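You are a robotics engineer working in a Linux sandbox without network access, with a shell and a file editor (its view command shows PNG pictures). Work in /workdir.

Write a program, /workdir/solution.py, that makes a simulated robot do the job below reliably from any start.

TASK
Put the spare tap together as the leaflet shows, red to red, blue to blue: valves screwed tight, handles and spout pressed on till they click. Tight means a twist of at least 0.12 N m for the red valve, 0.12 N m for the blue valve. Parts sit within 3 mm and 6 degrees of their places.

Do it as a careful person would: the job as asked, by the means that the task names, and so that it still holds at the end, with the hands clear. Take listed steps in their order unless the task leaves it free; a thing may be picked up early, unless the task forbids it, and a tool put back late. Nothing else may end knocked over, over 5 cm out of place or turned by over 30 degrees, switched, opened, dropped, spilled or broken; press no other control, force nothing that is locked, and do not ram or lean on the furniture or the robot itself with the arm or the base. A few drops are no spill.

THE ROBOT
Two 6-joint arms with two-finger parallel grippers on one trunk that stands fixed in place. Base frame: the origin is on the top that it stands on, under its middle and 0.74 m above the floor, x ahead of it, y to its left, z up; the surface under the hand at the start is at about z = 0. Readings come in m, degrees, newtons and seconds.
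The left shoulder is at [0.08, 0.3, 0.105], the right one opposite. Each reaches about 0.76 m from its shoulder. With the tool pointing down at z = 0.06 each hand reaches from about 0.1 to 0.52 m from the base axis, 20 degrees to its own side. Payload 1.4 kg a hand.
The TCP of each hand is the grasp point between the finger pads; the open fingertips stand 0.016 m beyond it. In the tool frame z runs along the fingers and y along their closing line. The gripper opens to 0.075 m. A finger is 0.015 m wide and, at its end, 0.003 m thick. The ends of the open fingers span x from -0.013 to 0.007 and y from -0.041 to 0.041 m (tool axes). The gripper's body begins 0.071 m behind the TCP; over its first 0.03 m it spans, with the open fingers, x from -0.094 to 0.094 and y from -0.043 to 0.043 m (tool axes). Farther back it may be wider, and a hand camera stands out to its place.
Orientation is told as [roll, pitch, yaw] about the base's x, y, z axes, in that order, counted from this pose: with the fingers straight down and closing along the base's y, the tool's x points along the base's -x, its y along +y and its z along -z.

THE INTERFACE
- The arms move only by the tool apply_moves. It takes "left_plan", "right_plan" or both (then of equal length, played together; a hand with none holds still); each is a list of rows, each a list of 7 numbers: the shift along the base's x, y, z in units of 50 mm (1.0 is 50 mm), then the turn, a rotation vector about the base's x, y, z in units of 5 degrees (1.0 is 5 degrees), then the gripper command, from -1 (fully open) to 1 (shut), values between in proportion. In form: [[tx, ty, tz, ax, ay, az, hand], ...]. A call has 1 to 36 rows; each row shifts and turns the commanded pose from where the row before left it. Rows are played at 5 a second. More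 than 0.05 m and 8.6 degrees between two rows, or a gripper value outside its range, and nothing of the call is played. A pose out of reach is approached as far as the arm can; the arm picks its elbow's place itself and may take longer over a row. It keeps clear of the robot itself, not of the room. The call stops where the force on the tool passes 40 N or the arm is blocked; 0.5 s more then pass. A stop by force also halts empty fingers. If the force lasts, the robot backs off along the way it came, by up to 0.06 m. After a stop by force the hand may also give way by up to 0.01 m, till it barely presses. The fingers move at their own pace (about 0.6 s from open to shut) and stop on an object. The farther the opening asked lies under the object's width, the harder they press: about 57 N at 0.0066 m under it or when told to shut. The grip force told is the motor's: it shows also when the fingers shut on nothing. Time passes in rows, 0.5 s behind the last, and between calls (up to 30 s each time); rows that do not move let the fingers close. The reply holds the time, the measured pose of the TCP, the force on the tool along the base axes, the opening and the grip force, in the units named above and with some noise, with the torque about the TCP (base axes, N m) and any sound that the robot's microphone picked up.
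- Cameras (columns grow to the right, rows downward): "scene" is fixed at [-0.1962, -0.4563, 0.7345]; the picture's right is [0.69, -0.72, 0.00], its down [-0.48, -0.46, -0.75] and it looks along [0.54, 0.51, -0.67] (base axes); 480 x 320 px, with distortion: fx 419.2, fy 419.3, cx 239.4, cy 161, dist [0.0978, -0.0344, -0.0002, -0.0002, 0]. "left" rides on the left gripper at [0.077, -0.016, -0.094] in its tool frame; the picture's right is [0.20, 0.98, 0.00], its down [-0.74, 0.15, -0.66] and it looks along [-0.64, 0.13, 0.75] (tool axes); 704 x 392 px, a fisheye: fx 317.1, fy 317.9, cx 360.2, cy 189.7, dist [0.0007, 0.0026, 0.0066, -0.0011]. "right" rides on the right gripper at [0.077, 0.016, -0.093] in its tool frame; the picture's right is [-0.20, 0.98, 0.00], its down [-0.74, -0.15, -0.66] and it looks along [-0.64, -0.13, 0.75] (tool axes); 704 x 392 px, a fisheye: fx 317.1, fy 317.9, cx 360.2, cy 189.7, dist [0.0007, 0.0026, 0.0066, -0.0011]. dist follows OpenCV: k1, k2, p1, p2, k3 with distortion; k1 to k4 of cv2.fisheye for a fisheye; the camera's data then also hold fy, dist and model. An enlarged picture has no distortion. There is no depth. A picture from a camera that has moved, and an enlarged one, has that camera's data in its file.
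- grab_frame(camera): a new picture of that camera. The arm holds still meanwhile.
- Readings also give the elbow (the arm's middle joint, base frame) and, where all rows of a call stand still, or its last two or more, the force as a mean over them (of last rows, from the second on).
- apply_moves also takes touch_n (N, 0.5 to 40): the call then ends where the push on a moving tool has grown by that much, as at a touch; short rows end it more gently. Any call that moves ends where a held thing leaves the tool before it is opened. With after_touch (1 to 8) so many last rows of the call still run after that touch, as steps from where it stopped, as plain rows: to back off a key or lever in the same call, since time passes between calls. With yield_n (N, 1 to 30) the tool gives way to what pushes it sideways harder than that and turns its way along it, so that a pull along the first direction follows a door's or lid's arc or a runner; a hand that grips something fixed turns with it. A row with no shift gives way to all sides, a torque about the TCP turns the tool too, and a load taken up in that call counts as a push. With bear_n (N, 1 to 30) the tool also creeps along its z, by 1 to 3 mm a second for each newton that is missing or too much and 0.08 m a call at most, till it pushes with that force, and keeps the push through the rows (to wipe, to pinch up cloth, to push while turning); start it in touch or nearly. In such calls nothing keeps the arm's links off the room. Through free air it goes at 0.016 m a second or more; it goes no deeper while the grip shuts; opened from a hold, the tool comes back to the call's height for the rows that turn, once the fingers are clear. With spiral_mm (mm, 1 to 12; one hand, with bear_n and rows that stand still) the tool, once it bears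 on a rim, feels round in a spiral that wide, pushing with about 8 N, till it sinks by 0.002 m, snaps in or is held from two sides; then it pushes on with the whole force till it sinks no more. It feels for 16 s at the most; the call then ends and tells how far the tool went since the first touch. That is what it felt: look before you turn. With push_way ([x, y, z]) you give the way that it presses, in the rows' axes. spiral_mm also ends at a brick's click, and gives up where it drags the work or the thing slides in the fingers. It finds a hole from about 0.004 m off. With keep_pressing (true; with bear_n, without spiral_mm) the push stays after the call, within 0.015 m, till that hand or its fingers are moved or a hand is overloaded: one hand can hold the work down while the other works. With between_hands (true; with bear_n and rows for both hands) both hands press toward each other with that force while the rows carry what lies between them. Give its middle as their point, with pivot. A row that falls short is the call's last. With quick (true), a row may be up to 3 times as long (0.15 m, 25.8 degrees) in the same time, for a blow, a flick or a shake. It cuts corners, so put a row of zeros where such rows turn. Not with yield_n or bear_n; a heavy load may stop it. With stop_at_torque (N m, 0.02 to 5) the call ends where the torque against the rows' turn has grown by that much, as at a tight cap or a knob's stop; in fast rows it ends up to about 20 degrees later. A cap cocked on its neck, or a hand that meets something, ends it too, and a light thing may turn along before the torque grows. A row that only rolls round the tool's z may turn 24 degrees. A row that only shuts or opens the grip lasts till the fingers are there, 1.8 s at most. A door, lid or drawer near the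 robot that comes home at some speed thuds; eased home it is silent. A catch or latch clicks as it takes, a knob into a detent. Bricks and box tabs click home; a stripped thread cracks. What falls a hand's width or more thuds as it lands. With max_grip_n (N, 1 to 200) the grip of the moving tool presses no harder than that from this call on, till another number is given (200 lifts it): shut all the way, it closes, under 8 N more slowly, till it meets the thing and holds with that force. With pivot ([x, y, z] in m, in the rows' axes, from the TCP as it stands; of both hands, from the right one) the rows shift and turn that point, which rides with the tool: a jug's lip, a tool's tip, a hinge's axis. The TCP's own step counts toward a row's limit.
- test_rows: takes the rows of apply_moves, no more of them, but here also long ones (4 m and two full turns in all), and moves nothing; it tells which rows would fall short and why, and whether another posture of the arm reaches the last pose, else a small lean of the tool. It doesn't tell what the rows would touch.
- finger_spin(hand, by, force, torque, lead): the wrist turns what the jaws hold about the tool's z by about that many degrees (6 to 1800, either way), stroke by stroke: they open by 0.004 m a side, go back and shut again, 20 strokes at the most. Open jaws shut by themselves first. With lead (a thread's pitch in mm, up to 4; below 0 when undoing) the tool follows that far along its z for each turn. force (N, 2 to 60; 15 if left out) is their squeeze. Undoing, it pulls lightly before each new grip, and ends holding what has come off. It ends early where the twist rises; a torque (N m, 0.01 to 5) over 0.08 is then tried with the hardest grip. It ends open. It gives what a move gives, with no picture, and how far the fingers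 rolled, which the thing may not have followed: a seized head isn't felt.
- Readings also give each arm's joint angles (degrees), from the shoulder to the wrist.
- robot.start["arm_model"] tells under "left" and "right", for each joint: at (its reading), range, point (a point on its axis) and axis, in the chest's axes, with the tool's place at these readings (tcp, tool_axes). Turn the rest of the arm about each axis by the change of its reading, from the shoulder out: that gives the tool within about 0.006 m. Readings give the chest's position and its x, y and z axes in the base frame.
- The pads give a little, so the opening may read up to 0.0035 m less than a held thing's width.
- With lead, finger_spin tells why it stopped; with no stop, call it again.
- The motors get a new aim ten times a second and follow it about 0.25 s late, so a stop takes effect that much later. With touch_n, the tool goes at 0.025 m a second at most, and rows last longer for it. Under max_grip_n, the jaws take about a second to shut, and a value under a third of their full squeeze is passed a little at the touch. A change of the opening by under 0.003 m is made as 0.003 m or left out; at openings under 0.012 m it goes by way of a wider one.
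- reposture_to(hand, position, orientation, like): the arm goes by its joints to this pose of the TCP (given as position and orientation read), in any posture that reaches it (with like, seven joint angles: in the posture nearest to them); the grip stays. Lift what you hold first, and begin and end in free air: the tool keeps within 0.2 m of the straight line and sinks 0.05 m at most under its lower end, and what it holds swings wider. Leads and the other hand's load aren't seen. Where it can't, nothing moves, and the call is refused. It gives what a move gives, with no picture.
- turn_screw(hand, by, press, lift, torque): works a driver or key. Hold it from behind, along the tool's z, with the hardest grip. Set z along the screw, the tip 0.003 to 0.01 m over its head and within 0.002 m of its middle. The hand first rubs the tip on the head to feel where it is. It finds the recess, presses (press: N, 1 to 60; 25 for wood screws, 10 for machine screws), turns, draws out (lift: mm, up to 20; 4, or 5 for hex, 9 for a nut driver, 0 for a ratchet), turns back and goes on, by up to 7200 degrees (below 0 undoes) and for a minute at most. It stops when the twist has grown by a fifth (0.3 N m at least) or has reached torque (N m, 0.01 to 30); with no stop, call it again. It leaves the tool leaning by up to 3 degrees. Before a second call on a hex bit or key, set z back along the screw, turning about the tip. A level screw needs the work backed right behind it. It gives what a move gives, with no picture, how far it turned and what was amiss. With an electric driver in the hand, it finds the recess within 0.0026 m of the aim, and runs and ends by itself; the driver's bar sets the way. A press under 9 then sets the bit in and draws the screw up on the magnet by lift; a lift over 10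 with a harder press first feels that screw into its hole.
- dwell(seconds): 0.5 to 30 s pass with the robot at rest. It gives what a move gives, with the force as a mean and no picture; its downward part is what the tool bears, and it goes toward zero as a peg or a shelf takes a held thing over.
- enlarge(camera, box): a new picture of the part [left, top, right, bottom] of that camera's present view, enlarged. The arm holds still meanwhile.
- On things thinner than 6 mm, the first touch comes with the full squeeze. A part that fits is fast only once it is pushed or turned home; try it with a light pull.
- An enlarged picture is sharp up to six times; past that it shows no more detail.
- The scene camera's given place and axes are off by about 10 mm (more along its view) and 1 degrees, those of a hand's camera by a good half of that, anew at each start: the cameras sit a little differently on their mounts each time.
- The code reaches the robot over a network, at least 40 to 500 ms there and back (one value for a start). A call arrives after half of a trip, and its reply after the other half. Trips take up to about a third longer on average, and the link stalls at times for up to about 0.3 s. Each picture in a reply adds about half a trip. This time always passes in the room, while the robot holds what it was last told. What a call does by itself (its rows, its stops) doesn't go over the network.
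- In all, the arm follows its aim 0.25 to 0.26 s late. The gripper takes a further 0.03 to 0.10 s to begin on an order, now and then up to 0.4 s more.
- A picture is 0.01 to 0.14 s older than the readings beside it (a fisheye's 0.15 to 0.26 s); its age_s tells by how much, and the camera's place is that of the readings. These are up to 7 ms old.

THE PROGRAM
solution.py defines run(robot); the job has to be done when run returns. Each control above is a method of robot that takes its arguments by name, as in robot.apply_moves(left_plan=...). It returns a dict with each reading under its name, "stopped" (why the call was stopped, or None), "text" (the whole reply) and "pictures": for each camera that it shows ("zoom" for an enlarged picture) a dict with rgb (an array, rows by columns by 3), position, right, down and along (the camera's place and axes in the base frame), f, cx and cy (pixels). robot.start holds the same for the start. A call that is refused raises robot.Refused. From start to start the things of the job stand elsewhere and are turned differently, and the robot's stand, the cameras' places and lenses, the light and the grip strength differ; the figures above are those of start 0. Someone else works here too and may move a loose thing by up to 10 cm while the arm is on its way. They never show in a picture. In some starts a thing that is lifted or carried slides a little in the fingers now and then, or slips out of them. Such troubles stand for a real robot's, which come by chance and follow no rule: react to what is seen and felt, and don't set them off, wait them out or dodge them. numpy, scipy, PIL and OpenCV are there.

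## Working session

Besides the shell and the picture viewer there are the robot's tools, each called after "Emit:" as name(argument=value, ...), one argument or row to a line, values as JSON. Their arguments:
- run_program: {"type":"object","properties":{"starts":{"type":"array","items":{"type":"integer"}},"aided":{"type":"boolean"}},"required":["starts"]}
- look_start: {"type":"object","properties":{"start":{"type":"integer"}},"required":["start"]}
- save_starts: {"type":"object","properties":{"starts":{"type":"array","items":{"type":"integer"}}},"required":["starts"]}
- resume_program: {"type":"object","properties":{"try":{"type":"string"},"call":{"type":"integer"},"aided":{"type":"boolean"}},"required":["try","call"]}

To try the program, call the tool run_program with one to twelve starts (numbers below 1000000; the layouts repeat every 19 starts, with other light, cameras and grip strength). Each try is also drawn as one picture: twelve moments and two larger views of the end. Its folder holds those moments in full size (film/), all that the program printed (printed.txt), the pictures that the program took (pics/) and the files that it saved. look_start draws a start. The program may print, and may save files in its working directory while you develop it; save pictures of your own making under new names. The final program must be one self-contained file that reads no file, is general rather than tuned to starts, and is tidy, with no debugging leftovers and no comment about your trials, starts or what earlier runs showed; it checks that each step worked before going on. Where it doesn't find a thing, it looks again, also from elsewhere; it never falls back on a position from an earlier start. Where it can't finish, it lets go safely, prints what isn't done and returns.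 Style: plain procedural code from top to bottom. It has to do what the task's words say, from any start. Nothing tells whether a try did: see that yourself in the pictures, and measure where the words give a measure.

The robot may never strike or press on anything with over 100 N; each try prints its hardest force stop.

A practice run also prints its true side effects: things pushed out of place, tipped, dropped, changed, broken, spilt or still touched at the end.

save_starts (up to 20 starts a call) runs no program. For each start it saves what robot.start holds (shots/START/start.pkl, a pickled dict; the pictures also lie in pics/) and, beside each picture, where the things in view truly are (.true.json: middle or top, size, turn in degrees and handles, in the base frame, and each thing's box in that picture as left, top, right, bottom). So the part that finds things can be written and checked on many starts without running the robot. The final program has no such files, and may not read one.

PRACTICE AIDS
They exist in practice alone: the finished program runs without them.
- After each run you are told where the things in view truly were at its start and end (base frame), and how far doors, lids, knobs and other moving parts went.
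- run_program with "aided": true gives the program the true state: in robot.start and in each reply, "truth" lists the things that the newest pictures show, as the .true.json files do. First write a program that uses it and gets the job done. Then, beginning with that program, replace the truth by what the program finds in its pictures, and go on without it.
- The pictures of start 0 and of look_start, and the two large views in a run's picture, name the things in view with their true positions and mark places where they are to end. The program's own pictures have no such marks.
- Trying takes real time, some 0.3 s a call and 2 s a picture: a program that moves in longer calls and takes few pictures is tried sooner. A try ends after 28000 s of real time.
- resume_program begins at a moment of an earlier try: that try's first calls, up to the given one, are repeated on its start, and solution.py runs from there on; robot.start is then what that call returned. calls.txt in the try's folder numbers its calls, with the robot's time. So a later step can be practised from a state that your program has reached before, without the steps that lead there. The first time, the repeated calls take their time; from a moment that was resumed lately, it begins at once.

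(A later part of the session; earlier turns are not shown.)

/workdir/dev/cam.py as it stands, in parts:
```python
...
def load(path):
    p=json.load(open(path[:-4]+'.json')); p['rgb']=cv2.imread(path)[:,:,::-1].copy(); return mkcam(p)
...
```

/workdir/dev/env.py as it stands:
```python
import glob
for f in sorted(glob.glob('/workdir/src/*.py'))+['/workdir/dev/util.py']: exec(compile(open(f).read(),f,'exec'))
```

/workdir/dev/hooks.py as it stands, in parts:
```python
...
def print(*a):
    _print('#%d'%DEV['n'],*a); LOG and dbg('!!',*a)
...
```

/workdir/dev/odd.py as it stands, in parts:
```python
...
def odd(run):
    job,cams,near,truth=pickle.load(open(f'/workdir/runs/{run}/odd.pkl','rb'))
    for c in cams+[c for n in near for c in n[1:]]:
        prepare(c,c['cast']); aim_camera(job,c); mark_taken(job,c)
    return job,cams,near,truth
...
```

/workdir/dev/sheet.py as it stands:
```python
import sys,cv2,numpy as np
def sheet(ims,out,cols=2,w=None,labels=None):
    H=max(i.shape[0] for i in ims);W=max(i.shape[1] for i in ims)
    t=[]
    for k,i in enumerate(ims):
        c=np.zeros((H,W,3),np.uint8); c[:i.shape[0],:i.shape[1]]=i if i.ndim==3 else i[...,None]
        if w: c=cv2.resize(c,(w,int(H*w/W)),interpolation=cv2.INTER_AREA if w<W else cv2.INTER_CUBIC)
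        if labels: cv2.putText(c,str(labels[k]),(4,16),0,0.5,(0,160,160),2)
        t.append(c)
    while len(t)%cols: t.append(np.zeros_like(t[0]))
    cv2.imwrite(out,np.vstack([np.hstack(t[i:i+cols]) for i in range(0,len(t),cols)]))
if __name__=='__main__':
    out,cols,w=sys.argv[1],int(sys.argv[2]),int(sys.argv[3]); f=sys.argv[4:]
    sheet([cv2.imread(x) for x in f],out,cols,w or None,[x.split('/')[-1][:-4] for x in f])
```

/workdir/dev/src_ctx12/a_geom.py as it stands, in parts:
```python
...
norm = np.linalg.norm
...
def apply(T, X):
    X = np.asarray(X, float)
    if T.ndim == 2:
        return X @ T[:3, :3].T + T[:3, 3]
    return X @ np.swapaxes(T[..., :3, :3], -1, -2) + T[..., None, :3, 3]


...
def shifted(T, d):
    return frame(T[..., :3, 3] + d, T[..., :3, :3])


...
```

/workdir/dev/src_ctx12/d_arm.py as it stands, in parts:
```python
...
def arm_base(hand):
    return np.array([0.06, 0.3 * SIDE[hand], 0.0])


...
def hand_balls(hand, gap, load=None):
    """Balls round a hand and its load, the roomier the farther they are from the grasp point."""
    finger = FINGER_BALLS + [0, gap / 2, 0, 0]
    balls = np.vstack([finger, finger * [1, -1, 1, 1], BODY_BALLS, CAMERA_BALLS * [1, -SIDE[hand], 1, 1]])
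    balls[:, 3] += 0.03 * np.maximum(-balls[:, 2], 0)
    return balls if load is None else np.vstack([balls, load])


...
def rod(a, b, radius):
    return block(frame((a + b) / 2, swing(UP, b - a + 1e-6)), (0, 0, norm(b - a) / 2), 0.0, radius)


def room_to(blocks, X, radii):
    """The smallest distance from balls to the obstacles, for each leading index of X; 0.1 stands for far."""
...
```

```bash
cd /workdir; sed -n 330,903p src/i_steps.py; cat src/j_run.py
```

```text
    show(zooms[0], KINDS[kind]["model"], T, quality, T, T)
    dbg("likeliest", name, np.round(sorted(q for q, _ in found)[::-1][:12], 2), middle_of(name, T) / MM, T[2, :3])
    return quality, T


def recognise(job, cam, name, point, hunches):
    """How surely a part lies anyhow near a point, and its pose, from this picture and one from another side."""
    kind = kind_of(name)
    round_about = [box((0, 0, 0), [0.9 * KINDS[kind]["radius"] / MM] * 3)], frame(point)
    zoom = look_closer(job, cam, *round_about)
    second = hover(job, name, point, [cam["T"][:3, 3]])
    cams, zooms = [aim_camera(job, cam), second], [aim_camera(job, zoom), look_closer(job, second, *round_about)]
    guesses = spout_guesses(cams, point) if kind == "spout" else (T for cam in cams for T in resting_guesses(job, cam, name, point))
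    quality, T = likeliest(job, cams, zooms, name, hunches + list(guesses))
    return quality, raised(T, -lowest_point(kind, T)) if lowest_point(kind, T) < 0.003 else T


def search_near(job, cam, name, point):
    """How surely a part is near a point, as it was last seen or in any other way, and its pose."""
    kind = kind_of(name)
    near = 0.04 + KINDS[kind]["radius"]
    hunches = [T for T in last_seen_or_leads(job, cam, name) if norm(middle_of(name, T) - point) < near]
    if hunches and name not in job["fallen"] and not props_holder(job, name):
        best = max(hunches, key=lambda T: match(job, cam, name, T, measuring_axes(name, T), LEEWAY[kind], 24, KINDS[kind]["rolls"])[1])
        if (name != "spout" or in_view(cam, SPOUT, best) > 0.75) and measure_loose(job, cam, name, best, 1.5):
            return 0.65 * trust(job, name, job["parts"][name]), job["parts"][name]
    centres = [middle_of(name, T) for T in hunches if T[2, 3] > 0.05 or props_holder(job, name)] + busy_places(job, [cam], name)
    centres = sorted(centres, key=lambda p: norm(p - point))[:1] + [middle_of(name, T) for T in hunches[1:]]
    centres = [p for p in centres if norm(p - point) < near]
    return recognise(job, cam, name, centres[0], hunches) if centres else (0.0, None)


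def locate(job, name):
    """Finds a part from close by: where it was last seen, near there, or wherever a new survey shows something.

    The more places have been searched, the less clear the best sighting so far has to be."""
    def likely_places(cams, count):
        for p in [middle_of(name, T) for T in leads(job, cams, name)] + busy_places(job, cams, name)[:count]:
            if all(norm((p - other)[:2]) > 0.025 for other in searched + places):
                places.append(p)

    places = [middle_of(name, job["parts"][name])] if name in job["parts"] else []
    searched, rounds, best = [], [SURVEY, OUTSKIRTS], (0.0, None)
    for _ in range(16):
        while rounds and not places:
            likely_places(look_round(job, rounds.pop(0)), 5)
        if not places:
            break
        searched.append(places.pop(0))
        try:
            cam = hover(job, name, searched[-1])
            best = max(best, search_near(job, cam, name, searched[-1]), key=lambda sighting: sighting[0])
            if best[0] > max(0.46 - 0.025 * len(searched), 0.34):
                job["parts"][name] = best[1]
                job["fallen"].discard(name)
                return check_neighbours(job, aim_camera(job, cam), name)
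            likely_places([cam], 2 * (len(searched) < 3))
        except Trouble as trouble:
            searched.pop()
            print(f"{name}: {trouble}")
    raise Lost(f"the {name} is nowhere to be seen")


OUTSKIRTS = ((-57, -9, 80, 62, 17, 115), (-110, -40, 112, 82, 45, 90))


# ---------------------------------------------------------------- taking a part and putting it down

def come_up(job, arm, name, grasp, distances):
    """Looks at a part and brings the hand nearer to a grasp on it, once for each of these distances."""
    for distance in distances:
        if not measure_loose(job, look(job, arm), name, job["parts"][name]):
            raise Trouble(f"the {name} isn't where it was")
        settle_at(job, arm, backed(job["parts"][name] @ grasp, distance))


def grip(job, name, plan):
    """Comes up to a part and shuts the fingers on it."""
    arm = make_way(job, plan["hand"])
    grasp = inv(job["parts"][name]) @ plan["start"] @ plan["tool"]
    stand_off = backed(job["parts"][name] @ grasp, STAND_OFF)
    arm["failed"].append(job["parts"][name] @ grasp)
    set_opening(job, arm, plan["opening"])
    travel(job, arm, motor_posture(arm, stand_off))
    try:
        come_up(job, arm, name, grasp, (0.018, 0.0))
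        set_opening(job, arm, 0.0, max_grip_n=200)
        dbg("gap", arm["gap"], plan["width"], arm["force"])
        if abs(arm["gap"] - plan["width"]) > min(0.0065, plan["width"] / 2):
            raise Trouble(f"the fingers missed the {name}")
    except Trouble:
        set_opening(job, arm, plan["opening"])
        glide(job, arm, stand_off, rest=2)
        raise
    arm.update(load=name, held=inv(plan["tool"]), failed=[])
    return arm


def lift(job, arm, height):
    glide(job, arm, raised(tool_of(arm), height), 0.3, 2)
    measure_held(job, arm, look(job, arm))


def holder_rise(job, cam, hole, height):
    """How far the holder has come up with the spout, which is lifted out of its hole by that height."""
    view, body = screened(job, cam, "holder"), frame([0.07, 0, -0.027])
    fits = [refit(view, HOLDER, T @ body, T, (3, 3, 3, 2, 2, 5), 12)
            for T in (hole @ frame([0, 0, rise], about(1, rise / 0.17)) for rise in np.linspace(0, height, 4))]
    dbg("holder rise", [(round(f[1], 2), round((f[0] @ inv(body))[2, 3] / MM - 27)) for f in fits])
    rises = [((T @ inv(body))[2, 3] - 0.027, quality) for T, quality, _ in fits]
    return max(rises, key=lambda pair: pair[1] + 0.08 * (pair[0] < 0.008))[0]


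def draw_out(job, arm):
    """Eases the spout out of its hole, leaning toward the holder's far end: else the holder jams on the spigot and comes along."""
    measure_held(job, arm, look(job, arm))
    spout = tool_of(arm) @ arm["held"]
    along = np.arctan2(*(job["things"]["holder"] - spout)[1::-1, 3])
    hole = flat(*apply(spout, [0, 0, -0.008])[:2], along, 0.027)
    upright = frame([0, 0, 0.008]) @ inv(hole) @ flat(*hole[:2, 3], yaw_of(spout), spout[2, 3]) @ inv(arm["held"])
    height = 0.0
    for sideways in (0, 2, -2, 3.5, -3.5, 0):
        leaning_tool = hole @ frame([0, 0, -0.008], about(0, sideways * DEG) @ about(1, 2.5 * DEG)) @ upright
        rise = 0.0
        while rise < 0.008:
            if height > 0.03:
                return
            for step in np.arange(0, 0.0181, 0.003):
                glide(job, arm, raised(leaning_tool, height + step), 0.2, 2)
            height += step
            rise = holder_rise(job, look(job, arm), hole, height)
        height = max(height - rise, 0)
        glide(job, arm, raised(leaning_tool, height), 0.2, 2)
    let_go(job, arm, spout)
    raise Trouble("the spout sticks in its holder")


def follow_holder(job, cam, guesses):
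    """Notes the pose of the toppled holder, which is near one of these."""
    view = screened(job, cam, "holder")
    fits = [refit(view, HOLDER, T, T @ SPOUT_HOLE, (2, 4, 4, 2, 4, 1), 12) for T in guesses]
    T, quality, _ = max(fits, key=lambda found: found[1])
    show(view, HOLDER, T, quality, guesses[0], guesses[0] @ SPOUT_HOLE)
    job["things"]["holder"] = T if quality > 0.4 else guesses[0]
    return job["things"]["holder"]


def slide_out(job, arm):
    """Frees the spout from a holder that stands on end and leans on it: stands that up straight, then eases the spigot out level.

    The spigot goes up and down a little on its way, so that the holder keeps finding its feet."""
    cam = look(job, arm)
    measure_held(job, arm, cam)
    holder, tool = follow_holder(job, cam, [job["things"]["holder"]]), tool_of(arm)
    spout = tool @ arm["held"]
    foot = flat(*apply(holder, [-0.1, 0, 0.027])[:2], np.arctan2(holder[1, 2], holder[0, 2]))

    def tipped(angle):
        return foot @ frame(R=about(1, angle)) @ inv(foot)

    straight = tipped(np.arcsin(holder[2, 2])) @ holder
    righted = tipped(np.linspace(0, np.arcsin(spout[2, 2]) + 1 * DEG, 20)) @ tool
    dbg("slide", holder[2, 2] / DEG, spout[2, 2] / DEG, untwist(inv(holder @ SPOUT_HOLE) @ spout) * SC, (righted[-1] @ arm["held"])[2, 3] / MM)
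    follow(job, arm, righted, 0.05, 2)
    pulled = 0.0
    for _ in range(8):
        settle_at(job, arm, shifted(righted[-1], pulled * foot[:3, 0]))
        cam = look(job, arm)
        measure_held(job, arm, cam)
        holder = follow_holder(job, cam, [shifted(tipped(lean * DEG) @ straight, drag * foot[:3, 0]) for lean in (0, 5) for drag in (0, pulled / 2)])
        out = apply(inv(holder @ SPOUT_HOLE), (tool_of(arm) @ arm["held"])[:3, 3])
        dbg("   out", pulled / MM, out / MM, "lean", holder[2, 2] / DEG, "drag", (inv(foot) @ holder)[0, 3] / MM)
        if out[2] > 0.029:
            return
        for k in range(4):
            pulled += 0.0015
            glide(job, arm, shifted(righted[-1], pulled * foot[:3, 0] + UP * 0.0012 * (-1) ** k), 0.1, 1)
    raise Trouble("the spout sticks in its holder")


def let_go(job, arm, pose):
    job["parts"][arm["load"]], arm["load"] = pose, None
    set_opening(job, arm, arm["gap"] + 0.016)
    glide(job, arm, backed(tool_of(arm), 0.035), 0.3, 2)


def put_down(job, arm, pose):
    """Sets the held part down, or lets it go just over the table where it is to tip onto its feet."""
    name = arm["load"]
    spigot = 0.023 * (name == "spout" and stands(pose))
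    tips = "releases" in KINDS[kind_of(name)] and (pose[2, 2] < 0.99 or pose[2, 3] > 0.005)
    travel(job, arm, motor_posture(arm, raised(pose, 0.035) @ inv(arm["held"])))
    if sees_held(job, arm, look(job, arm)) or tips:
        settle_at(job, arm, raised(pose, 0.001 if tips else spigot + 0.007) @ inv(arm["held"]), 0.0015)
    if tips:
        job["fallen"].add(name)
    else:
        press(job, arm, 2, int(height_over(arm, pose) / 0.003) + 7)
    if spigot and height_over(arm, pose) > 0.012:
        press(job, arm, 4, 10, spiral_mm=6)
    dbg("put down", untwist(inv(pose) @ tool_of(arm) @ arm["held"]) * SC)
    let_go(job, arm, pose)


def turn_in_hole(job, arm, pose):
    """Turns the held spout, which stands in its holder or socket, till it points as a pose does."""
    sees_held(job, arm, look(job, arm))
    spout = tool_of(arm) @ arm["held"]
    angles = np.linspace(0, wrap(yaw_of(pose) - yaw_of(spout)), 30)
    follow(job, arm, flat(*spout[:2, 3], angles) @ inv(flat(*spout[:2, 3])) @ tool_of(arm), 0.5, 2)


def turns_spout_aside(job, name, freed):
    """Turns the spout in its holder if that makes more room for taking a part from a pose, and tells whether it did."""
    if name == "spout" or "spout" not in job["parts"] or not stands(job["parts"]["spout"]) or apart(job["parts"]["spout"], freed) > 0.25:
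        return False
    locate(job, "spout")
    spots = free_spots(job, "spout")
    spots = spots[np.round(wrap(yaw_of(spots) - yaw_of(spots[0])) / DEG) % 30 == 0]
    gains = np.array([outlook(job, name, {name: freed, "spout": T}) for T in spots])
    gains -= gains[0]
    dbg("aside", np.round(wrap(yaw_of(spots) - yaw_of(spots[0])) / DEG), gains)
    plan = plan_moving(job, "spout", spots[gains > 0.6], gains.max() - gains[gains > 0.6], KINDS["spout"]["grasps"])
    dbg("aside", plan["score"], plan.get("hand"), yaw_of(plan["end"]) / DEG if "end" in plan else None)
    if plan["score"] < -0.3:
        return False
    arm = grip(job, "spout", plan)
    turn_in_hole(job, arm, plan["end"])
    let_go(job, arm, tool_of(arm) @ arm["held"])
    return True


def makes_room(job, name, score):
    """Improves on a cramped part's poor score by turning the spout aside or rolling a valve out of its corner; tells whether it did."""
    way = way_out(job, name)
    freed = shifted(job["parts"][name], 0.02 * way)
    if turns_spout_aside(job, name, freed):
        return True
    if not way.any() or outlook(job, name, {name: freed}) < score + 0.4:
        return False
    plan = plan_rake(job, name, way)
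    dbg("rake", plan["score"], plan["hand"], plan["stroke"], (job["parts"][name] @ plan["tool"])[:3, 2])
    if plan["score"] < score:
        return False
    arm = make_way(job, plan["hand"])
    set_opening(job, arm, 0.0)
    travel(job, arm, motor_posture(arm, backed(job["parts"][name] @ plan["tool"], STAND_OFF)))
    come_up(job, arm, name, plan["tool"], (0.028, 0.016))
    start = job["parts"][name] @ plan["tool"]
    for T in (start, shifted(start, plan["stroke"]), backed(shifted(start, plan["stroke"]), 0.03)):
        glide(job, arm, T, 0.1, 2)
        dbg("   raking", arm["force"], (tool_of(arm) - T)[:3, 3] / MM)
    job["parts"][name] = shifted(job["parts"][name], 0.015 * way)
    return True


# ---------------------------------------------------------------- putting a part on the tap

def tap_in(job, cam):
    """The tap as this picture shows it or, where too little of it shows, as the earlier ones did."""
    tap = sight_tap(job, cam)
    return job["tap"] if tap is None else tap


def sight_place(job, arm, place, helper=None):
    """Measures the held part, and gives its place on the tap as the hand's camera sees it; a helper may look at a spout from aside."""
    cam = look(job, arm)
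    tap = tap_in(job, cam)
    if helper is not None and arm["gap"] > 0.003:
        from_camera, aside = inv(cam["T"]) @ tap, look(job, helper)
        sighted = tap_in(job, aside)
        tap = aim_camera(job, cam)["T"] @ from_camera
        aside["T"] = tap @ inv(sighted) @ aside["T"]
        T = swung(job, aside, cam["tool"], arm["held"])
        starts = T, match(job, aside, "spout", T, T, (3, 3, 3, 2, 2, 2), 16)[0]
        views = [screened(job, view, "spout") for view in (cam, aside, {**look_closer(job, aside, SPOUT, starts[1]), "T": aside["T"]})]
        T, quality, _ = max((fit(views, SPOUT, T, [0.003] * 3 + [2 * DEG] * 3, (7, 5, 3.5, 2.5, 1.5, 1.1)) for T in starts), key=lambda found: found[1])
        show(views[2], SPOUT, T, quality, cam["tool"] @ arm["held"], cam["tool"] @ arm["held"])
        show(views[0], SPOUT, T, quality, cam["tool"] @ arm["held"], cam["tool"] @ arm["held"])
        if quality > 0.4:
            arm["held"] = inv(cam["tool"]) @ T
            return tap @ place
    measure_held(job, arm, cam)
    return tap @ place


def line_up(job, arm, place, height, helper=None):
    """Brings the held part to a height over its place on the tap, and gives that place as the hand's camera sees it.

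    The joints' play makes small steps overshoot, so the later ones are cut short."""
    for step in range(6):
        seen = sight_place(job, arm, place, helper)
        miss = untwist(inv(raised(seen, height)) @ tool_of(arm) @ arm["held"])
        dbg("miss", miss * SC)
        if norm(miss[:2]) < 0.0009 and abs(miss[2]) < 0.002 and norm(miss[3:]) < 2 * DEG:
            return seen
        if norm(miss[:2]) > 0.003 and miss[2] < 0.004:
            settle_at(job, arm, raised(seen, height + 0.006) @ inv(arm["held"]), 0.002)
        if step > 1 and norm(miss[:2]) < 0.0035 and norm(miss[3:]) < 2.5 * DEG:
            shift_load(job, arm, 0.65 * (raised(seen, height) - tool_of(arm) @ arm["held"])[:3, 3])
        else:
            settle_load(job, arm, raised(seen, height))
    if norm(miss[:2]) > 0.0035 or norm(miss[3:]) > 4 * DEG:
        raise Unsure(f"the {arm['load']} can't be lined up with its place")
    return seen


def height_over(arm, place):
    dbg("   at", untwist(inv(place) @ tool_of(arm) @ arm["held"]) * SC)
    return (tool_of(arm) @ arm["held"] - place)[2, 3]


def press_home(job, arm):
    """Pushes straight down harder and harder till the held part is heard to click home, then eases off."""
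    pushed = 0
    while arm["load"] not in job["clicked"] and pushed < 40 and arm["force"][2] < 27:
        if bear_down(job, arm, 3)["stopped"]:
            return
        pushed += 3
        dbg("   push", pushed, arm["force"])
    bear_down(job, arm, min(5 - pushed, 0))
    dbg("   eased", arm["force"])


def onlooker(job, arm, point):
    """The other arm, brought to where its camera sees a point under the held part from aside; None where it has no room."""
    helper, name = job["arms"][other_hand(arm["hand"])], arm["load"]
    lowered = raised(tool_of(arm) @ arm["held"], -KINDS[kind_of(name)]["way_in"])
    blocks = obstacles(job, helper["hand"], None, arm["q"]) + part_blocks(kind_of(name), lowered)
    views = [viewpoint(helper, point, distance, blocks, tilts=(30, 40, 50, 60, 70)) for distance in (0.24, 0.3, 0.37)]
    q, merit = max(views, key=lambda view: view[1])
    dbg("onlooker", [round(view[1], 2) for view in views])
    if merit < -4:
        return None
    helper["opening"] = OPEN
    travel(job, helper, q)
    return helper


def goes_into_socket(job, arm, place):
    """Lets a spout that is held by the fingertips down in small steps, and tells whether it has gone into its socket.

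    Held so, its spigot is out of the hand's own view, so the other hand looks on."""
    helper = onlooker(job, arm, (job["tap"] @ place)[:3, 3] + 0.02 * UP)
    seen = line_up(job, arm, place, 0.0275, helper)
    mark(job, "lined_lying", hand=arm["hand"], seen=seen, place=place)
    for _ in range(8):
        shift_load(job, arm, [*(seen - tool_of(arm) @ arm["held"])[:2, 3], -0.002])
        dbg("   step", untwist(inv(seen) @ tool_of(arm) @ arm["held"]) * SC)
    for options in ({}, {"spiral_mm": 3}):
        press(job, arm, 4, 10, **options)
        off = inv(sight_place(job, arm, place, helper)) @ tool_of(arm) @ arm["held"]
        dbg("socket", untwist(off) * SC)
        if off[2, 3] < 0.011 and norm(off[:2, 3]) < 0.005:
            return True
    return False


def sinks(job, arm, place):
    """Lets the held part down onto its place, feeling for the way in if need be, and tells whether it has gone in."""
    name = arm["load"]
    for mouth in KINDS[kind_of(name)]["mouths"]:
        seen = line_up(job, arm, place, mouth + 0.0035)
    mark(job, "lined_" + name.replace(" ", "_"), hand=arm["hand"], seen=seen, place=place)
    rim = mouth - 0.005
    press(job, arm, 4, 16)
    if height_over(arm, seen) > rim:
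        press(job, arm, 8, 10, spiral_mm=4)
    if arm["gap"] < 0.003:
        raise Trouble(f"the {name} has slipped from the fingers")
    return height_over(arm, seen) < rim


def finish_seating(job, arm, place):
    name = arm["load"]
    if kind_of(name) in ("handle", "spout"):
        cam = look(job, arm)
        seen = tap_in(job, cam) @ place
        sees_held(job, arm, cam)
        T = tool_of(arm) @ arm["held"]
        dbg("   sunk", untwist(inv(seen) @ T) * SC)
        square = frame(T[:3, 3], seen[:3, :3]) if name == "spout" else T @ flat(0, 0, -yaw_of(inv(seen) @ T))
        glide(job, arm, square @ inv(arm["held"]), 0.3, 2)
        press_home(job, arm)
    job["on_tap"].add(name)
    let_go(job, arm, raised(job["tap"] @ place, THREAD * (kind_of(name) == "valve")))


def put_on(job, arm):
    name = arm["load"]
    kind, way_in = kind_of(name), KINDS[kind_of(name)]["way_in"] + 0.004
    job["clicked"].discard(name)
    for attempt in range(3):
        seats = seats_for(job, name, attempt > 0 or arm["held"][2, 2] > -0.82)
        score = seat_ease(arm, kind, as_held(arm), seats, obstacles(job, arm["hand"], name))[:, 0]
        pose = handiest(arm, seats, score - turn_to_go(job, name, seats))
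        place = inv(job["tap"]) @ pose
        travel(job, make_way(job, arm["hand"]), motor_posture(arm, raised(pose, way_in) @ inv(arm["held"])))
        mark(job, "over_" + name.replace(" ", "_"), hand=arm["hand"], place=place)
        try:
            if name == "spout" and len(seats) > 1:
                if goes_into_socket(job, arm, place):
                    return let_go(job, arm, raised(job["tap"] @ place, 0.003))
            elif sinks(job, arm, place):
                return finish_seating(job, arm, place)
        except Unsure as trouble:
            print(f"{name}: {trouble}")
        shift_load(job, arm, UP * (way_in - height_over(arm, job["tap"] @ place)))
    raise Trouble(f"the {name} doesn't go onto its place")


def off_its_seat(job, cam, name):
    """How far a part on the tap is from its seat: shift and turn in the seat's axes."""
    tap, seats = tap_in(job, cam), seat(job["tap"], name) @ KINDS[kind_of(name)]["seat_turns"]
    place = tap @ inv(job["tap"]) @ min(seats, key=lambda T: abs(yaw_of(inv(T) @ job["parts"][name])))
    for height in (0, 0.008):
        T = measure(job, cam, name, raised(place, height), raised(place, height), (2, 2, 4, 2, 2, 12), 12)
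        if T is not None:
            dbg("seat", name, untwist(inv(place) @ T) * SC)
            job["parts"][name] = job["tap"] @ inv(tap) @ T
            return untwist(inv(place) @ T)
    job["on_tap"].discard(name)
    raise Trouble(f"the {name} isn't on the tap")


TIGHT = 0.35


def screw_tight(job, name):
    """Turns a valve down stroke by stroke with a light grip, then with a hard one till the wrist bears the twist."""
    plan = plan_strokes(job, name)
    dbg({k: v for k, v in plan.items() if k != "tool"}, plan["tool"][:3, 2])
    arm = make_way(job, plan["hand"])
    tap, left, twist_borne = job["tap"], THREAD, 0.0

    def tool(turn, height):
        return seat(tap, name) @ flat(0, 0, -np.asarray(turn), height) @ plan["tool"]

    def turned():
        return wrap(-yaw_of(inv(seat(tap, name)) @ tool_of(arm) @ inv(plan["tool"])) - 1.0) + 1.0

    def roll(to, sink, pace, **options):
        return follow(job, arm, tool(np.linspace(turned(), to, 40), np.linspace(left, left - sink, 40)), pace, **options)

    set_opening(job, arm, 0.05)
    travel(job, arm, motor_posture(arm, tool(0, left) @ frame(plan["way"])))
    for _ in range(2):
        cam = look(job, arm)
        tap = tap_in(job, cam)
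        settle_at(job, arm, tool(0, left), 0.001)
    for _ in range(int(1.7 * THREAD / PITCH * 2 * np.pi / plan["span"])):
        set_opening(job, arm, 0.0, max_grip_n=18)
        if not 0.018 < arm["gap"] < 0.03:
            break
        reply = roll(plan["span"], 0.001, 1.0, stop_at_torque=0.12)
        left = max(left - PITCH * turned() / (2 * np.pi), 0)
        dbg("stroke", arm["gap"], round(turned() / DEG), round(left / MM, 1), arm["force"])
        if reply["stopped"]:
            set_opening(job, arm, 0.0, max_grip_n=200)
            while twist_borne < TIGHT and turned() < plan["span"] + SPARE_TURN - 5 * DEG:
                twist_borne = roll(turned() + 3 * DEG, 0, 0.5, rest=2)[arm["hand"] + "_torque"][2]
                dbg("twist", twist_borne, arm["gap"], round(turned() / DEG), arm["force"])
        set_opening(job, arm, 0.04)
        roll(0, 0, 1.0)
        if twist_borne >= TIGHT:
            break
        settle_at(job, arm, tool(0, left), 0.0015)
    set_opening(job, arm, 0.05)
    glide(job, arm, tool(0, THREAD) @ frame(plan["way"]), 0.3, 2)
    off = off_its_seat(job, look(job, arm), name)
    job["parts"][name] = seat(job["tap"], name)
    if twist_borne < TIGHT or off[2] > 0.0025:
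        raise Trouble(f"the {name} isn't tight yet")


def sits_right(job, name):
    kind = kind_of(name)
    cam = hover(job, name, middle_of(name, job["parts"][name]))
    off = off_its_seat(job, cam, name)
    down = abs(off[2]) < 0.003 if kind == "shroud" else name in job["clicked"] and abs(off[2]) < 0.007
    return down and np.abs(off[:2]).max() < 0.005 and np.abs(off[3:]).max() < 4.5 * DEG


# ---------------------------------------------------------------- the job

def note_slip(job, arm):
    """A part that has left the fingers is looked for under the hand: on its seat, or on the table."""
    name, arm["load"] = arm["load"], None
    T, place = tool_of(arm) @ arm["held"], seat(job["tap"], name)
    if norm((T - place)[:2, 3]) < 0.02:
        job["parts"][name] = flat(*place[:2, 3], yaw_of(T), place[2, 3] + 0.005)
    else:
        job["parts"][name] = shifted(job["parts"][name], (T - job["parts"][name])[:3, 3] * [1, 1, 0])
    job["fallen"].add(name)


def free_hands(job):
    """After trouble: puts down what a hand still holds, and opens the fingers."""
    for arm in job["arms"].values():
        if arm["load"] is not None and arm["gap"] < 0.003:
            note_slip(job, arm)
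        if arm["load"] is not None:
            name = make_way(job, arm["hand"])["load"]
            spots, costs = releases(kind_of(name), job["parts"][name], free_spots(job, name))
            score = pick_ease(arm, as_held(arm), spots, obstacles(job, arm["hand"], name), -0.006)[:, 0]
            put_down(job, arm, handiest(arm, spots, score - np.minimum(costs, 2.5)))


def bring(job, name):
    """Brings a part onto the tap, by way of other spots if it has to."""
    for _ in range(8):
        locate(job, name)
        T, kind = job["parts"][name], kind_of(name)
        if kind == "valve" and in_place(job, name):
            return job["on_tap"].add(name)
        plan = plan_transfer(job, name)
        dbg("score", plan["score"])
        if plan["score"] < 0.2 and makes_room(job, name, plan["score"]):
            continue
        job["doubts"].append((name, T))
        if plan["score"] < -6:
            raise Trouble(f"no hand can get at the {name}")
        only_turned = loose_in_socket(job, name) or name == "spout" and stands(T) and not plan["to_seat"]
        dbg(name, {k: v for k, v in plan.items() if np.ndim(v) == 0}, plan["tool"][2, :3], plan["end"][:3, 3])
        arm = grip(job, name, plan)
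        job["doubts"].clear()
        if only_turned:
            turn_in_hole(job, arm, plan["end"])
            if plan["to_seat"]:
                return finish_seating(job, arm, inv(job["tap"]) @ plan["end"])
            let_go(job, arm, tool_of(arm) @ arm["held"])
            continue
        if props_holder(job, name):
            slide_out(job, arm)
        if name == "spout" and stands(T) and T[2, 3] < 0.05:
            draw_out(job, arm)
            lift(job, arm, 0.0)
        else:
            lift(job, arm, KINDS[kind]["way_in"] if stands(T) and T[2, 3] > 0.05 else LIFT)
        if plan["to_seat"]:
            put_on(job, arm)
        else:
            put_down(job, arm, plan["end"])
        if name in job["on_tap"]:
            return
    raise Trouble(f"no spot suits the {name}")


def fit_part(job, name):
    """Tries till a part is on the tap as it should be, and tells whether it is."""
    job["at_work"], tries_left, troubled = name, 12, False
    while tries_left > 0:
        tries_left -= 1
        try:
            free_hands(job)
            if troubled and name not in job["fallen"] | job["on_tap"]:
                note_holder(job, look_round(job, SURVEY))
            if name not in job["on_tap"]:
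                bring(job, name)
            mark(job, "on_" + name.replace(" ", "_"))
            if kind_of(name) == "valve":
                screw_tight(job, name)
                return True
            if sits_right(job, name):
                return True
            job["on_tap"].discard(name)
            print(f"{name}: it doesn't sit right yet")
        except Trouble as trouble:
            tries_left, troubled = tries_left - 4 * isinstance(trouble, Lost), True
            print(f"{name}: {trouble}")
    return False


ORDER = [f"{colour} {kind}" for kind in ("valve", "shroud", "handle") for colour in COLOURS] + ["spout"]


def clear_hands(job):
    """Lets go of everything and takes both hands out of the way."""
    for step in [free_hands] + [lambda job, hand=hand: make_way(job, hand) for hand in HANDS]:
        try:
            step(job)
        except Trouble as trouble:
            print(trouble)


def run(robot):
    job, to_do = new_job(robot), list(ORDER)
    try:
        survey(job)
    except Trouble as trouble:
        print(f"nothing is done: {trouble}")
        return
    while to_do and fit_part(job, to_do[0]):
        to_do.pop(0)
    clear_hands(job)
    print("not done: " + ", ".join(to_do) if to_do else "the tap is put together")
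```

```bash
cd /workdir; cat dev/odd.py | head -30; cat > dev/t71.py <<'E'
exec(open('dev/odd.py').read())
from scipy.optimize import least_squares
data=pickle.load(open('v/probe.pkl','rb'))
def seg(a,b,c,d):
    t=np.linspace(0,1,25)[:,None]; P=a[:,None]+t*(b-a)[:,None]; s=np.clip(((P-c)@(d-c))/((d-c)@(d-c)),0,1)
    return norm(P-c-s[...,None]*(d-c),axis=-1).min(1)
for side in ('left','right'):
    c=arm_base(side)
    D=[(a,shifted(T,-c),own) for a,g,T,own in data if (T[1,3]>0)==(side=='left') and (own>0.02)]
    A,T,O=(np.array(v) for v in zip(*D)); print(side,len(D))
    gp=A
    def dist(p):
        xa,ya,za,xb,yb,zb,L,z0,x0,R=p; d=[]
        c,e=(np.array([x0,-L,z0]),np.array([x0,L,z0]))
        for s in (-1,1):
            a=(T@np.c_[xa+0*gp,s*(ya+gp/2),za+0*gp,1+0*gp][...,None])[:,:3,0]; b=(T@np.c_[xb+0*gp,s*(yb+gp/2),zb+0*gp,1+0*gp][...,None])[:,:3,0]
            d.append(seg(a,b,c,e))
        return np.min(d,0)-R
    res=lambda p: np.r_[dist(p)/0.002,(p-p0)/0.05]
    p0=np.array([0,0.003,0,-0.03,0.01,-0.05,0.07,0,0,0.07]); f=least_squares(res,p0,loss='cauchy')
    r=res(f.x)[:len(A)]*2; print(' ',(f.x*1e3).round(),'cost %.0f'%f.cost,np.percentile(r,[2,10,25,50,75,90,98]).round(1))
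    # my balls against a rod
    def dist2(p):
        L,z0,x0,R=p
        return np.array([room_to([rod(np.array([x0,-L,z0]),np.array([x0,L,z0]),0)],apply(t,hand_balls('right',g)[:,:3]),hand_balls('right',g)[:,3]) for t,g in zip(T,gp)])-R
    p0=np.array([0.06,0.02,0,0.05]); f=least_squares(lambda p: np.r_[dist2(p)/0.004,(p-p0)/0.05],p0,loss='cauchy')
    print('  balls',(f.x*1e3).round(),np.percentile(dist2(f.x)*1e3,[2,10,25,50,75,90,98]).round(1))
E
python3 dev/t71.py
```

```text
exec(open('dev/env.py').read())
def odd(run):
    job,cams,near,truth=pickle.load(open(f'/workdir/runs/{run}/odd.pkl','rb'))
    for c in cams+[c for n in near for c in n[1:]]:
        prepare(c,c['cast']); aim_camera(job,c); mark_taken(job,c)
    return job,cams,near,truth
RUNS=sorted(d.split('/')[-2] for d in glob.glob('/workdir/runs/*/odd.pkl'))
def bright(im): return np.clip(im[:,:,::-1]*(110/max(np.median(im),40))**.6,0,255).astype(np.uint8)
def tile(ims,cols):
    ims=ims+[ims[0]*0]*(-len(ims)%cols); cv2.imwrite('/workdir/v/a.jpg',np.vstack([np.hstack(ims[i:i+cols]) for i in range(0,len(ims),cols)]))
left 156
  [ -9.  -1. -17. -32.   6. -37.  72.  42.  -0.  60.] cost 72 [-7.5 -3.7 -1.5  0.   2.   5.4  8. ]
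  balls [75. 43.  6. 36.] [-5.2 -3.2 -1.3 -0.1  1.3  2.3  3.6]
right 153
  [ -1.   6. -45. -57.   3. -40.  70.  48.   2.  56.] cost 60 [-4.8 -3.1 -1.5  0.2  1.9  4.1  7.2]
  balls [70. 42.  1. 41.] [-4.5 -2.8 -1.6  0.3  1.4  2.6  4.7]
```

```bash
cd /workdir; ls runs/047_start44 | head -60; ls runs/047_start44/pics | head -50; cat dev/util.py
```

```text
calls.txt
d001_021_valve.jpg
d002_021_valve.jpg
d003_021_valve.jpg
d004_022_valve.jpg
d005_022_holder.jpg
d006_025_spout.jpg
d007_025_spout.jpg
d008_025_spout.jpg
d009_026_spout.jpg
d010_026_holder.jpg
d011_031_spout.jpg
d012_032_spout.jpg
d013_032_spout.jpg
d014_037_spout.jpg
d015_038_spout.jpg
d016_041_spout.jpg
d017_041_spout.jpg
d018_042_spout.jpg
d019_047_valve.jpg
d020_047_valve.jpg
d021_047_valve.jpg
d022_048_valve.jpg
d023_048_holder.jpg
d024_050_tap.jpg
d025_050_spout.jpg
d026_050_spout.jpg
d027_050_spout.jpg
d028_051_spout.jpg
d029_051_holder.jpg
d030_056_valve.jpg
d031_057_valve.jpg
d032_062_valve.jpg
d033_063_valve.jpg
d034_072_tap.jpg
d035_072_valve.jpg
d036_072_valve.jpg
d037_072_valve.jpg
d038_073_valve.jpg
d039_073_holder.jpg
d040_075_tap.jpg
d041_075_spout.jpg
d042_075_spout.jpg
d043_075_spout.jpg
d044_076_spout.jpg
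d045_076_holder.jpg
d046_079_valve.jpg
d047_080_valve.jpg
d048_083_valve.jpg
d049_084_valve.jpg
d050_092_tap.jpg
d051_092_valve.jpg
d052_092_valve.jpg
d053_092_valve.jpg
d054_093_valve.jpg
d055_093_holder.jpg
d056_098_valve.jpg
d057_099_valve.jpg
d058_101_valve.jpg
d059_102_valve.jpg
023_right.json
023_right.png
026_right.json
026_right.png
027_zoom.json
027_zoom.png
032_left.json
032_left.png
033_zoom.json
033_zoom.png
040_right.json
040_right.png
041_zoom.json
041_zoom.png
047_right.json
047_right.png
048_zoom.json
048_zoom.png
052_right.json
052_right.png
053_zoom.json
053_zoom.png
060_right.json
060_right.png
061_zoom.json
061_zoom.png
064_right.json
064_right.png
065_zoom.json
065_zoom.png
072_left.json
072_left.png
073_zoom.json
073_zoom.png
079_left.json
079_left.png
080_zoom.json
080_zoom.png
092_right.json
092_right.png
093_zoom.json
093_zoom.png
096_right.json
096_right.png
097_zoom.json
097_zoom.png
101_right.json
101_right.png
102_zoom.json
102_zoom.png
import pickle,glob,sys,time,json
sys.path.insert(0,'/workdir/dev')
from sheet import sheet
np.set_printoptions(precision=2,suppress=True,linewidth=200,legacy="1.25")
def show(*a): pass
dbg=print
SC=np.array([1e3]*3+[1/DEG]*3)
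def draw(cam,items,scale=1,gain=1,mask=False):
    im=cam['rgb'][:,:,::-1].astype(float)*gain
    if mask: im[cam['hidden']]=im[cam['hidden']]*.6+[60,0,0]
    im=cv2.resize(np.clip(im,0,255).astype(np.uint8),None,fx=scale,fy=scale,interpolation=cv2.INTER_CUBIC)
    for model,T in items:
        X,D=edges_in(cam,model,T,3)
        for u in (project(cam,apply(T,X))+.5)*scale-.5: cv2.circle(im,(int(round(u[0])),int(round(u[1]))),0 if scale<3 else 1,(0,255,0),-1)
    return im
def read_tool(r,h): return frame(r[h+'_position'],Rotation.from_euler('xyz',r[h+'_orientation'],degrees=True).as_matrix()@DOWN)
def views(path):
    out=[]; hist={h:[] for h in HANDS}
    for n,k,r in pickle.load(open(path+'/log.pkl','rb')):
        if 'left_position' in r:
            R=r
            for h in HANDS: hist[h].append(inverse(h,read_tool(r,h)))
        if n in('grab_frame','enlarge') and k['camera']!='scene':
            h=k['camera']; c=prepare(camera_of(list(r['pictures'].values())[0])); c.update(hand=h,tool=read_tool(R,h),gap=R[h+'_finger_gap'],hist=list(hist[h]),truth=r.get('truth')); out.append(c)
    return out
def refine(data,fn,G,spread,sigmas=(3,2,1.5,1,1,1),px=3):
    G=dict(G); G0=dict(G); keys=list(spread); groups=[]
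    for d in data:
        if not any(d['g'] is g for g in groups): groups.append(d['g'])
    N=len(keys)+6*len(groups)
    for sigma in sigmas:
      for it in range(2):
        H=np.zeros((N,N)); b=np.zeros(N); q=[]
        for d in data:
            c=d['c']; T=d['g']['T']; o=len(keys)+6*[g is d['g'] for g in groups].index(True)
            eye=apply(inv(T),c['T'][:3,3]); step=px*d.get('k',1)*norm(eye)/c['f'][0]; m=fn(G)
            X,D=outline(m,eye,step); ok=shows(c,project(c,apply(T,X)))&in_sight(m,X,eye)
            uv,n=with_normals(c,T,X[ok],D[ok]); e,w=nearest_edges(c,uv,n,sigma*d.get('k',1)); q.append(w.mean())
            J=np.zeros((len(uv),N))
            for i,k in enumerate(keys):
                X2,_=outline(fn({**G,k:G[k]+1e-4}),eye,step)
                if len(X2)==len(X): J[:,i]=((project(c,apply(T,X2[ok]))-uv)*n).sum(1)/1e-4
            J[:,o:o+6]=(((project(c,apply(T@NUDGES,X[ok]))-uv)*n).sum(-1)/1e-5).T
            w=w*d.get('w',1)/(sigma*d.get('k',1))**2; H+=J.T@(J*w[:,None]); b+=J.T@(w*e)
        P=1/np.r_[[spread[k] for k in keys],np.concatenate([g['spread'] for g in groups])]**2
        x0=np.r_[[G[k]-G0[k] for k in keys],np.concatenate([untwist(inv(g['T0'])@g['T']) for g in groups])]
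        x=np.linalg.solve(H+np.diag(P),b-P*x0)
        for i,k in enumerate(keys): G[k]+=x[i]
        for j,g in enumerate(groups): g['T']=g['T']@twist(x[len(keys)+6*j:][:6])
    sd=np.sqrt(np.diag(np.linalg.inv(H+np.diag(P))))
    print('quality',np.round(np.mean(q),2),'dict('+', '.join(f'{k}={G[k]:.2f}' for k in G)+')'); print('unsure',{k:round(float(sd[i]),2) for i,k in enumerate(keys) if sd[i]>.25})
    return G
SURVEYS={int(d.split('start')[1]):d for d in sorted(glob.glob('/workdir/runs/008_*')+glob.glob('/workdir/runs/009_*')+glob.glob('/workdir/runs/010_*'))}
def truths(path):
    out=[]
    for n,k,r in pickle.load(open(path+'/log.pkl','rb')):
        for t in r.get('truth') or []:
            if not any(o['name']==t['name'] and norm(np.subtract(o['centre'],t['centre']))<.01 for o in out): out.append(t)
    return out
def offline(path,n=8):
    L=pickle.load(open(path+'/log.pkl','rb')); st=L[0][2]
    job={'arms':{h:dict(hand=h,errors=USUAL_ERRORS.copy(),sightings=[],mount=inv(read_tool(st,h))@camera_of(st['pictures'][h])['T']) for h in HANDS}}
    cams=views(path)[:n]
    for c in cams:
        c['q']=c['hist'][-1]; c['slack']=np.clip((c['hist'][-1]-c['hist'][-2])/(.3*DEG),-1,1)
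    for h in HANDS:
        a=job['arms'][h]; a['mount']=camera_mount(h,[{**c,'T':a['mount']} for c in cams if c['hand']==h])
    for c in cams: aim_camera(job,c)
    return job,cams
def survey(s):
    job,cams,tr=pickle.load(open(f'/workdir/v/survey{s}.pkl','rb'))
    for c in cams: aim_camera(job,prepare(c))
    return job,cams,tr
def crop(im,uv,r,size):
    M=np.array([[size/2/r,0,size/2-uv[0]*size/2/r],[0,size/2/r,size/2-uv[1]*size/2/r]])
    return cv2.warpAffine(im,M,(size,size),flags=cv2.INTER_CUBIC)
def fits_of(run):
    job,fits=pickle.load(open(f'/workdir/runs/{run}/dev.pkl','rb'))
    for f in fits:
        c=f['cam']; prepare(c,c['cast']); c['hidden']=c['blind']|hand_mask(c,c['tool'],c['gap']); f['run']=run
    return job,fits

def run_cam(run,name,job,gap=0.075):
    """a picture of a run, as look() would give it"""
    import json
    d=f'/workdir/runs/{run}/pics/'; hand=name.split('_')[1]
    def pic(n):
        j=json.load(open(d+n+'.json')); j['rgb']=cv2.imread(d+n+'.png')[:,:,::-1].copy(); return j
    sg=SIDE[hand]
    R=np.array([[0.20*sg,0.98,0],[-0.74,0.15*sg,-0.66],[-0.64,0.13*sg,0.75]]).T
    c0=camera_of(pic('000_'+hand)); tool0=frame([0.3985,0.2978*sg,0.1311],DOWN)
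    mount=inv(tool0)@c0['T']
    cam=prepare(camera_of(pic(name))); cam.update(hand=hand,q=inverse(hand,cam['T']@inv(mount)),slack=np.zeros(6),gap=gap)
    aim_camera(job,cam); mark_taken(job,cam); return cam
def state(run,tag):
    return pickle.load(open(f'/workdir/runs/{run}/state_{tag}.pkl','rb'))[0]
def drawn(cam,*pairs):
    im=np.clip(cam['rgb'][:,:,::-1]*(110/max(np.median(cam['rgb']),40))**.6,0,255).astype(np.uint8).copy()
    for (m,T),col in zip(pairs,((0,255,0),(0,0,255),(255,0,0),(0,255,255),(255,0,255))):
        for u in project(cam,apply(T,edges_in({**cam,'hidden':cam['blind']},m,T,3)[0])): cv2.circle(im,(int(round(u[0])),int(round(u[1]))),0,col,-1)
    return im
```

```bash
cd /workdir; python3 dev/sheet.py v/a.jpg 2 700 runs/047_start44/pics/023_right.png runs/047_start44/pics/047_right.png runs/047_start44/pics/072_left.png runs/047_start44/pics/092_right.png; grep -n "def fixtures" -A14 src/*.py; grep -n "def mark_taken" -A22 src/*.py;  grep -n "def on_free_table" -A16 src/*.py; cat dev/t64.py dev/t65.py
```

```text
src/f_find.py:254:def fixtures(job):
src/f_find.py-255-    """Obstacles for the tap, the holder and the other job's kit."""
src/f_find.py-256-    things, blocks = job["things"], [block(job["tap"], TAP_BOARD)]
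src/f_find.py-257-    if "holder" in things:
src/f_find.py-258-        blocks.append(block(things["holder"] @ HOLDER[0]["T"], HOLDER[0]["half"], 0.0, 0.008 * (not stands(things["holder"]))))
src/f_find.py-259-    if "kit" in things:
src/f_find.py-260-        blocks += [block(things["kit"] @ flat(*at), half) for at, half in KIT]
src/f_find.py-261-    return blocks
src/f_find.py-262-
src/f_find.py-263-
src/f_find.py-264-KIT = [((0, 0), (0.075, 0.035, 0.027)), ((-0.04, 0), (0.012, 0.012, 0.063)), ((-0.13, 0), (0.016, 0.016, 0.023)),
src/f_find.py-265-       ((0.027, -0.032, 60 * DEG), (0.046, 0.013, 0.17)), ((0.05, 0.375), (0.21, 0.3, 0.105)), ((0.25, 0.26), (0.12, 0.3, 0.27))]
src/f_find.py-266-
src/f_find.py-267-
src/f_find.py:27:def mark_taken(job, cam):
src/f_find.py-28-    """Notes the pixels in which no loose part is to be expected: the leaflet and the robot's feet."""
src/f_find.py-29-    cam["taken"] = np.zeros(cam["hidden"].shape, bool)
src/f_find.py-30-    if "leaflet" in job["things"]:
src/f_find.py-31-        cam["taken"] |= model_mask(cam, LEAFLET, job["things"]["leaflet"], 0)
src/f_find.py-32-    cam["taken"] |= model_mask(cam, [lathe((0, 0, 0), [(55, 0), (55, 70)]), lathe((0, 0, 0), [(25, 0), (25, 400)])], np.eye(4))
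src/f_find.py-33-    for hand in HANDS:
src/f_find.py-34-        cam["taken"] |= model_mask(cam, [box((0, 0, 0), (33, 102, 3)), lathe((0, 0, 0), [(36, 0), (36, 120)])], frame(arm_base(hand)))
src/f_find.py-35-
src/f_find.py-36-
src/f_find.py-37-def on_its_side(x, y, yaw, lean=6 * DEG):
src/f_find.py-38-    """A valve that lies with its middle at x, y and its stem toward yaw."""
src/f_find.py-39-    return flat(x, y, yaw, 0.012) @ frame(R=about(1, 90 * DEG + lean)) @ frame([0, 0, -0.031])
src/f_find.py-40-
src/f_find.py-41-
src/f_find.py-42-def on_table(T, z=0.0):
src/f_find.py-43-    return flat(*T[:2, 3], yaw_of(T), z)
src/f_find.py-44-
src/f_find.py-45-
src/f_find.py-46-def valves_in(cam):
src/f_find.py-47-    body = [(0, y, z) for y in (-6, 0, 6) for z in (9, 16, 23, 30)] + [(0, 0, z) for z in range(41, 61, 3)]
src/f_find.py-48-    beside = [(0, y, z) for y in (-9, 9) for z in (46, 52, 58)] + [(0, y, z) for y in (-17, 17) for z in (8, 28)]
src/f_find.py-49-    points = np.array(body + beside + [(0, 0, -6), (0, 0, 68)]) * MM
src/f_find.py:21:def on_free_table(cam, p):
src/f_find.py-22-    u, v = np.clip(project(cam, p).round().astype(int), 0, np.array(cam["hidden"].shape[::-1]) - 1)
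src/f_find.py-23-    return (GRID[0] < p[:2]).all() and (p[:2] < GRID[1]).all() and unit(p - cam["T"][:3, 3])[2] < -0.35 \
src/f_find.py-24-        and not cam["taken"][v, u]
src/f_find.py-25-
src/f_find.py-26-
src/f_find.py-27-def mark_taken(job, cam):
src/f_find.py-28-    """Notes the pixels in which no loose part is to be expected: the leaflet and the robot's feet."""
src/f_find.py-29-    cam["taken"] = np.zeros(cam["hidden"].shape, bool)
src/f_find.py-30-    if "leaflet" in job["things"]:
src/f_find.py-31-        cam["taken"] |= model_mask(cam, LEAFLET, job["things"]["leaflet"], 0)
src/f_find.py-32-    cam["taken"] |= model_mask(cam, [lathe((0, 0, 0), [(55, 0), (55, 70)]), lathe((0, 0, 0), [(25, 0), (25, 400)])], np.eye(4))
src/f_find.py-33-    for hand in HANDS:
src/f_find.py-34-        cam["taken"] |= model_mask(cam, [box((0, 0, 0), (33, 102, 3)), lathe((0, 0, 0), [(36, 0), (36, 120)])], frame(arm_base(hand)))
src/f_find.py-35-
src/f_find.py-36-
src/f_find.py-37-def on_its_side(x, y, yaw, lean=6 * DEG):
exec(open('dev/t18.py').read().split("if __name__")[0])
def rakes():
    rows=[]
    for side,(behind,height),tilt,heading,roll in product((-1,1),((6,16),(11,13),(17,7)),(0,15,30,45),range(0,360,30),range(0,360,30)):
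        if tilt==0 and heading: continue
        R=about(2,heading*DEG)@about(1,tilt*DEG)@about(2,roll*DEG)@DOWN
        tool=frame(np.array([-3,-side*behind,height])*MM,R)@frame([0,0,-0.016])
        rows.append((tool,side,behind,tilt/60+0.5*(1-abs(R[1,1]))+(17-behind)/30,False))
    return grasp_list(rows)
RK=rakes()
for job,n in ((state('045_start44','red_valve'),'red valve'),(seen_job(6),'red valve'),(seen_job(14),'blue valve'),(seen_job(10),'blue valve')):
    T=job['parts'][n]; F=flat(*middle_of(n,T)[:2],np.arctan2(T[1,2],T[0,2]))
    b=KINDS['valve']['balls']; sc=scenery(job,n)
    room=lambda T: room_to(sc,apply(T,b[:,:3]),b[:,3])
    side=max((-1,1),key=lambda s: room(shifted(T,s*0.02*F[:3,1]))); way=side*F[:3,1]
    print('room',room(T),room(shifted(T,0.02*way)),way)
    G=some(RK,RK['opening']==side)
    for hand,arm in job['arms'].items():
        tools=F@G['tool']; ends=shifted(tools,0.022*way)
        e=ease(arm,np.stack([backed(tools,0.04),backed(tools,.018),tools,ends,backed(ends,0.03)],1),0.0,obstacles(job,hand,n))
        k=np.argsort(G['cost']-e)[:3]
        print(hand,(e>0).sum(),[(round(e[i],2),round(G['cost'][i],2),G['width'][i],tools[i][:3,2].round(2),tools[i][:3,0].round(1)) for i in k])
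    apex=T[:3,3]+0.078*T[:3,2]
    for d in (0.01,0.02,0.03):
        for T2 in (shifted(T,d*way),flat(*apex[:2],-side*d/0.05)@inv(flat(*apex[:2]))@T):
            job['parts'][n]=T2
            try: p=plan_transfer(job,n); print('  ',d,round(room(T2)*1e3),p['hand'],round(p['score'],2),p['width'],p['opening'],p['to_seat'])
            except Trouble: print('  ',d,'FAIL')
exec(open('dev/t18.py').read().split("if __name__")[0])
for job,n in ((state('045_start44','red_valve'),'red valve'),(seen_job(6),'red valve')):
    T=job['parts'][n]; S=job['parts']['spout']; way=np.array([-0.98,0.17,0])
    spots=free_spots(job,'spout'); print(np.round(wrap(yaw_of(spots)-yaw_of(S))/DEG))
    for turn in (-100,-60,-30,30,60,90,180):
        job['parts']['spout']=S@flat(0,0,turn*DEG); o=[]
        for d in (0,0.012):
            job['parts'][n]=shifted(T,d*way)
            try: p=plan_transfer(job,n); o.append((p['hand'],round(p['score'],2),p['width'],round(p['opening'],3),p['to_seat']))
            except Trouble: o.append('FAIL')
        job['parts'][n]=T; e=job['parts']['spout']; job['parts']['spout']=S
        pl=[best_transfer(a,'spout',KINDS['spout']['grasps'],S,e[None],obstacles(job,h,'spout'),lambda g:pick_ease(a,g,e[None],obstacles(job,h,'spout')))['score'] for h,a in job['arms'].items()]
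        print(turn,o,np.round(pl,2),flush=True)
```

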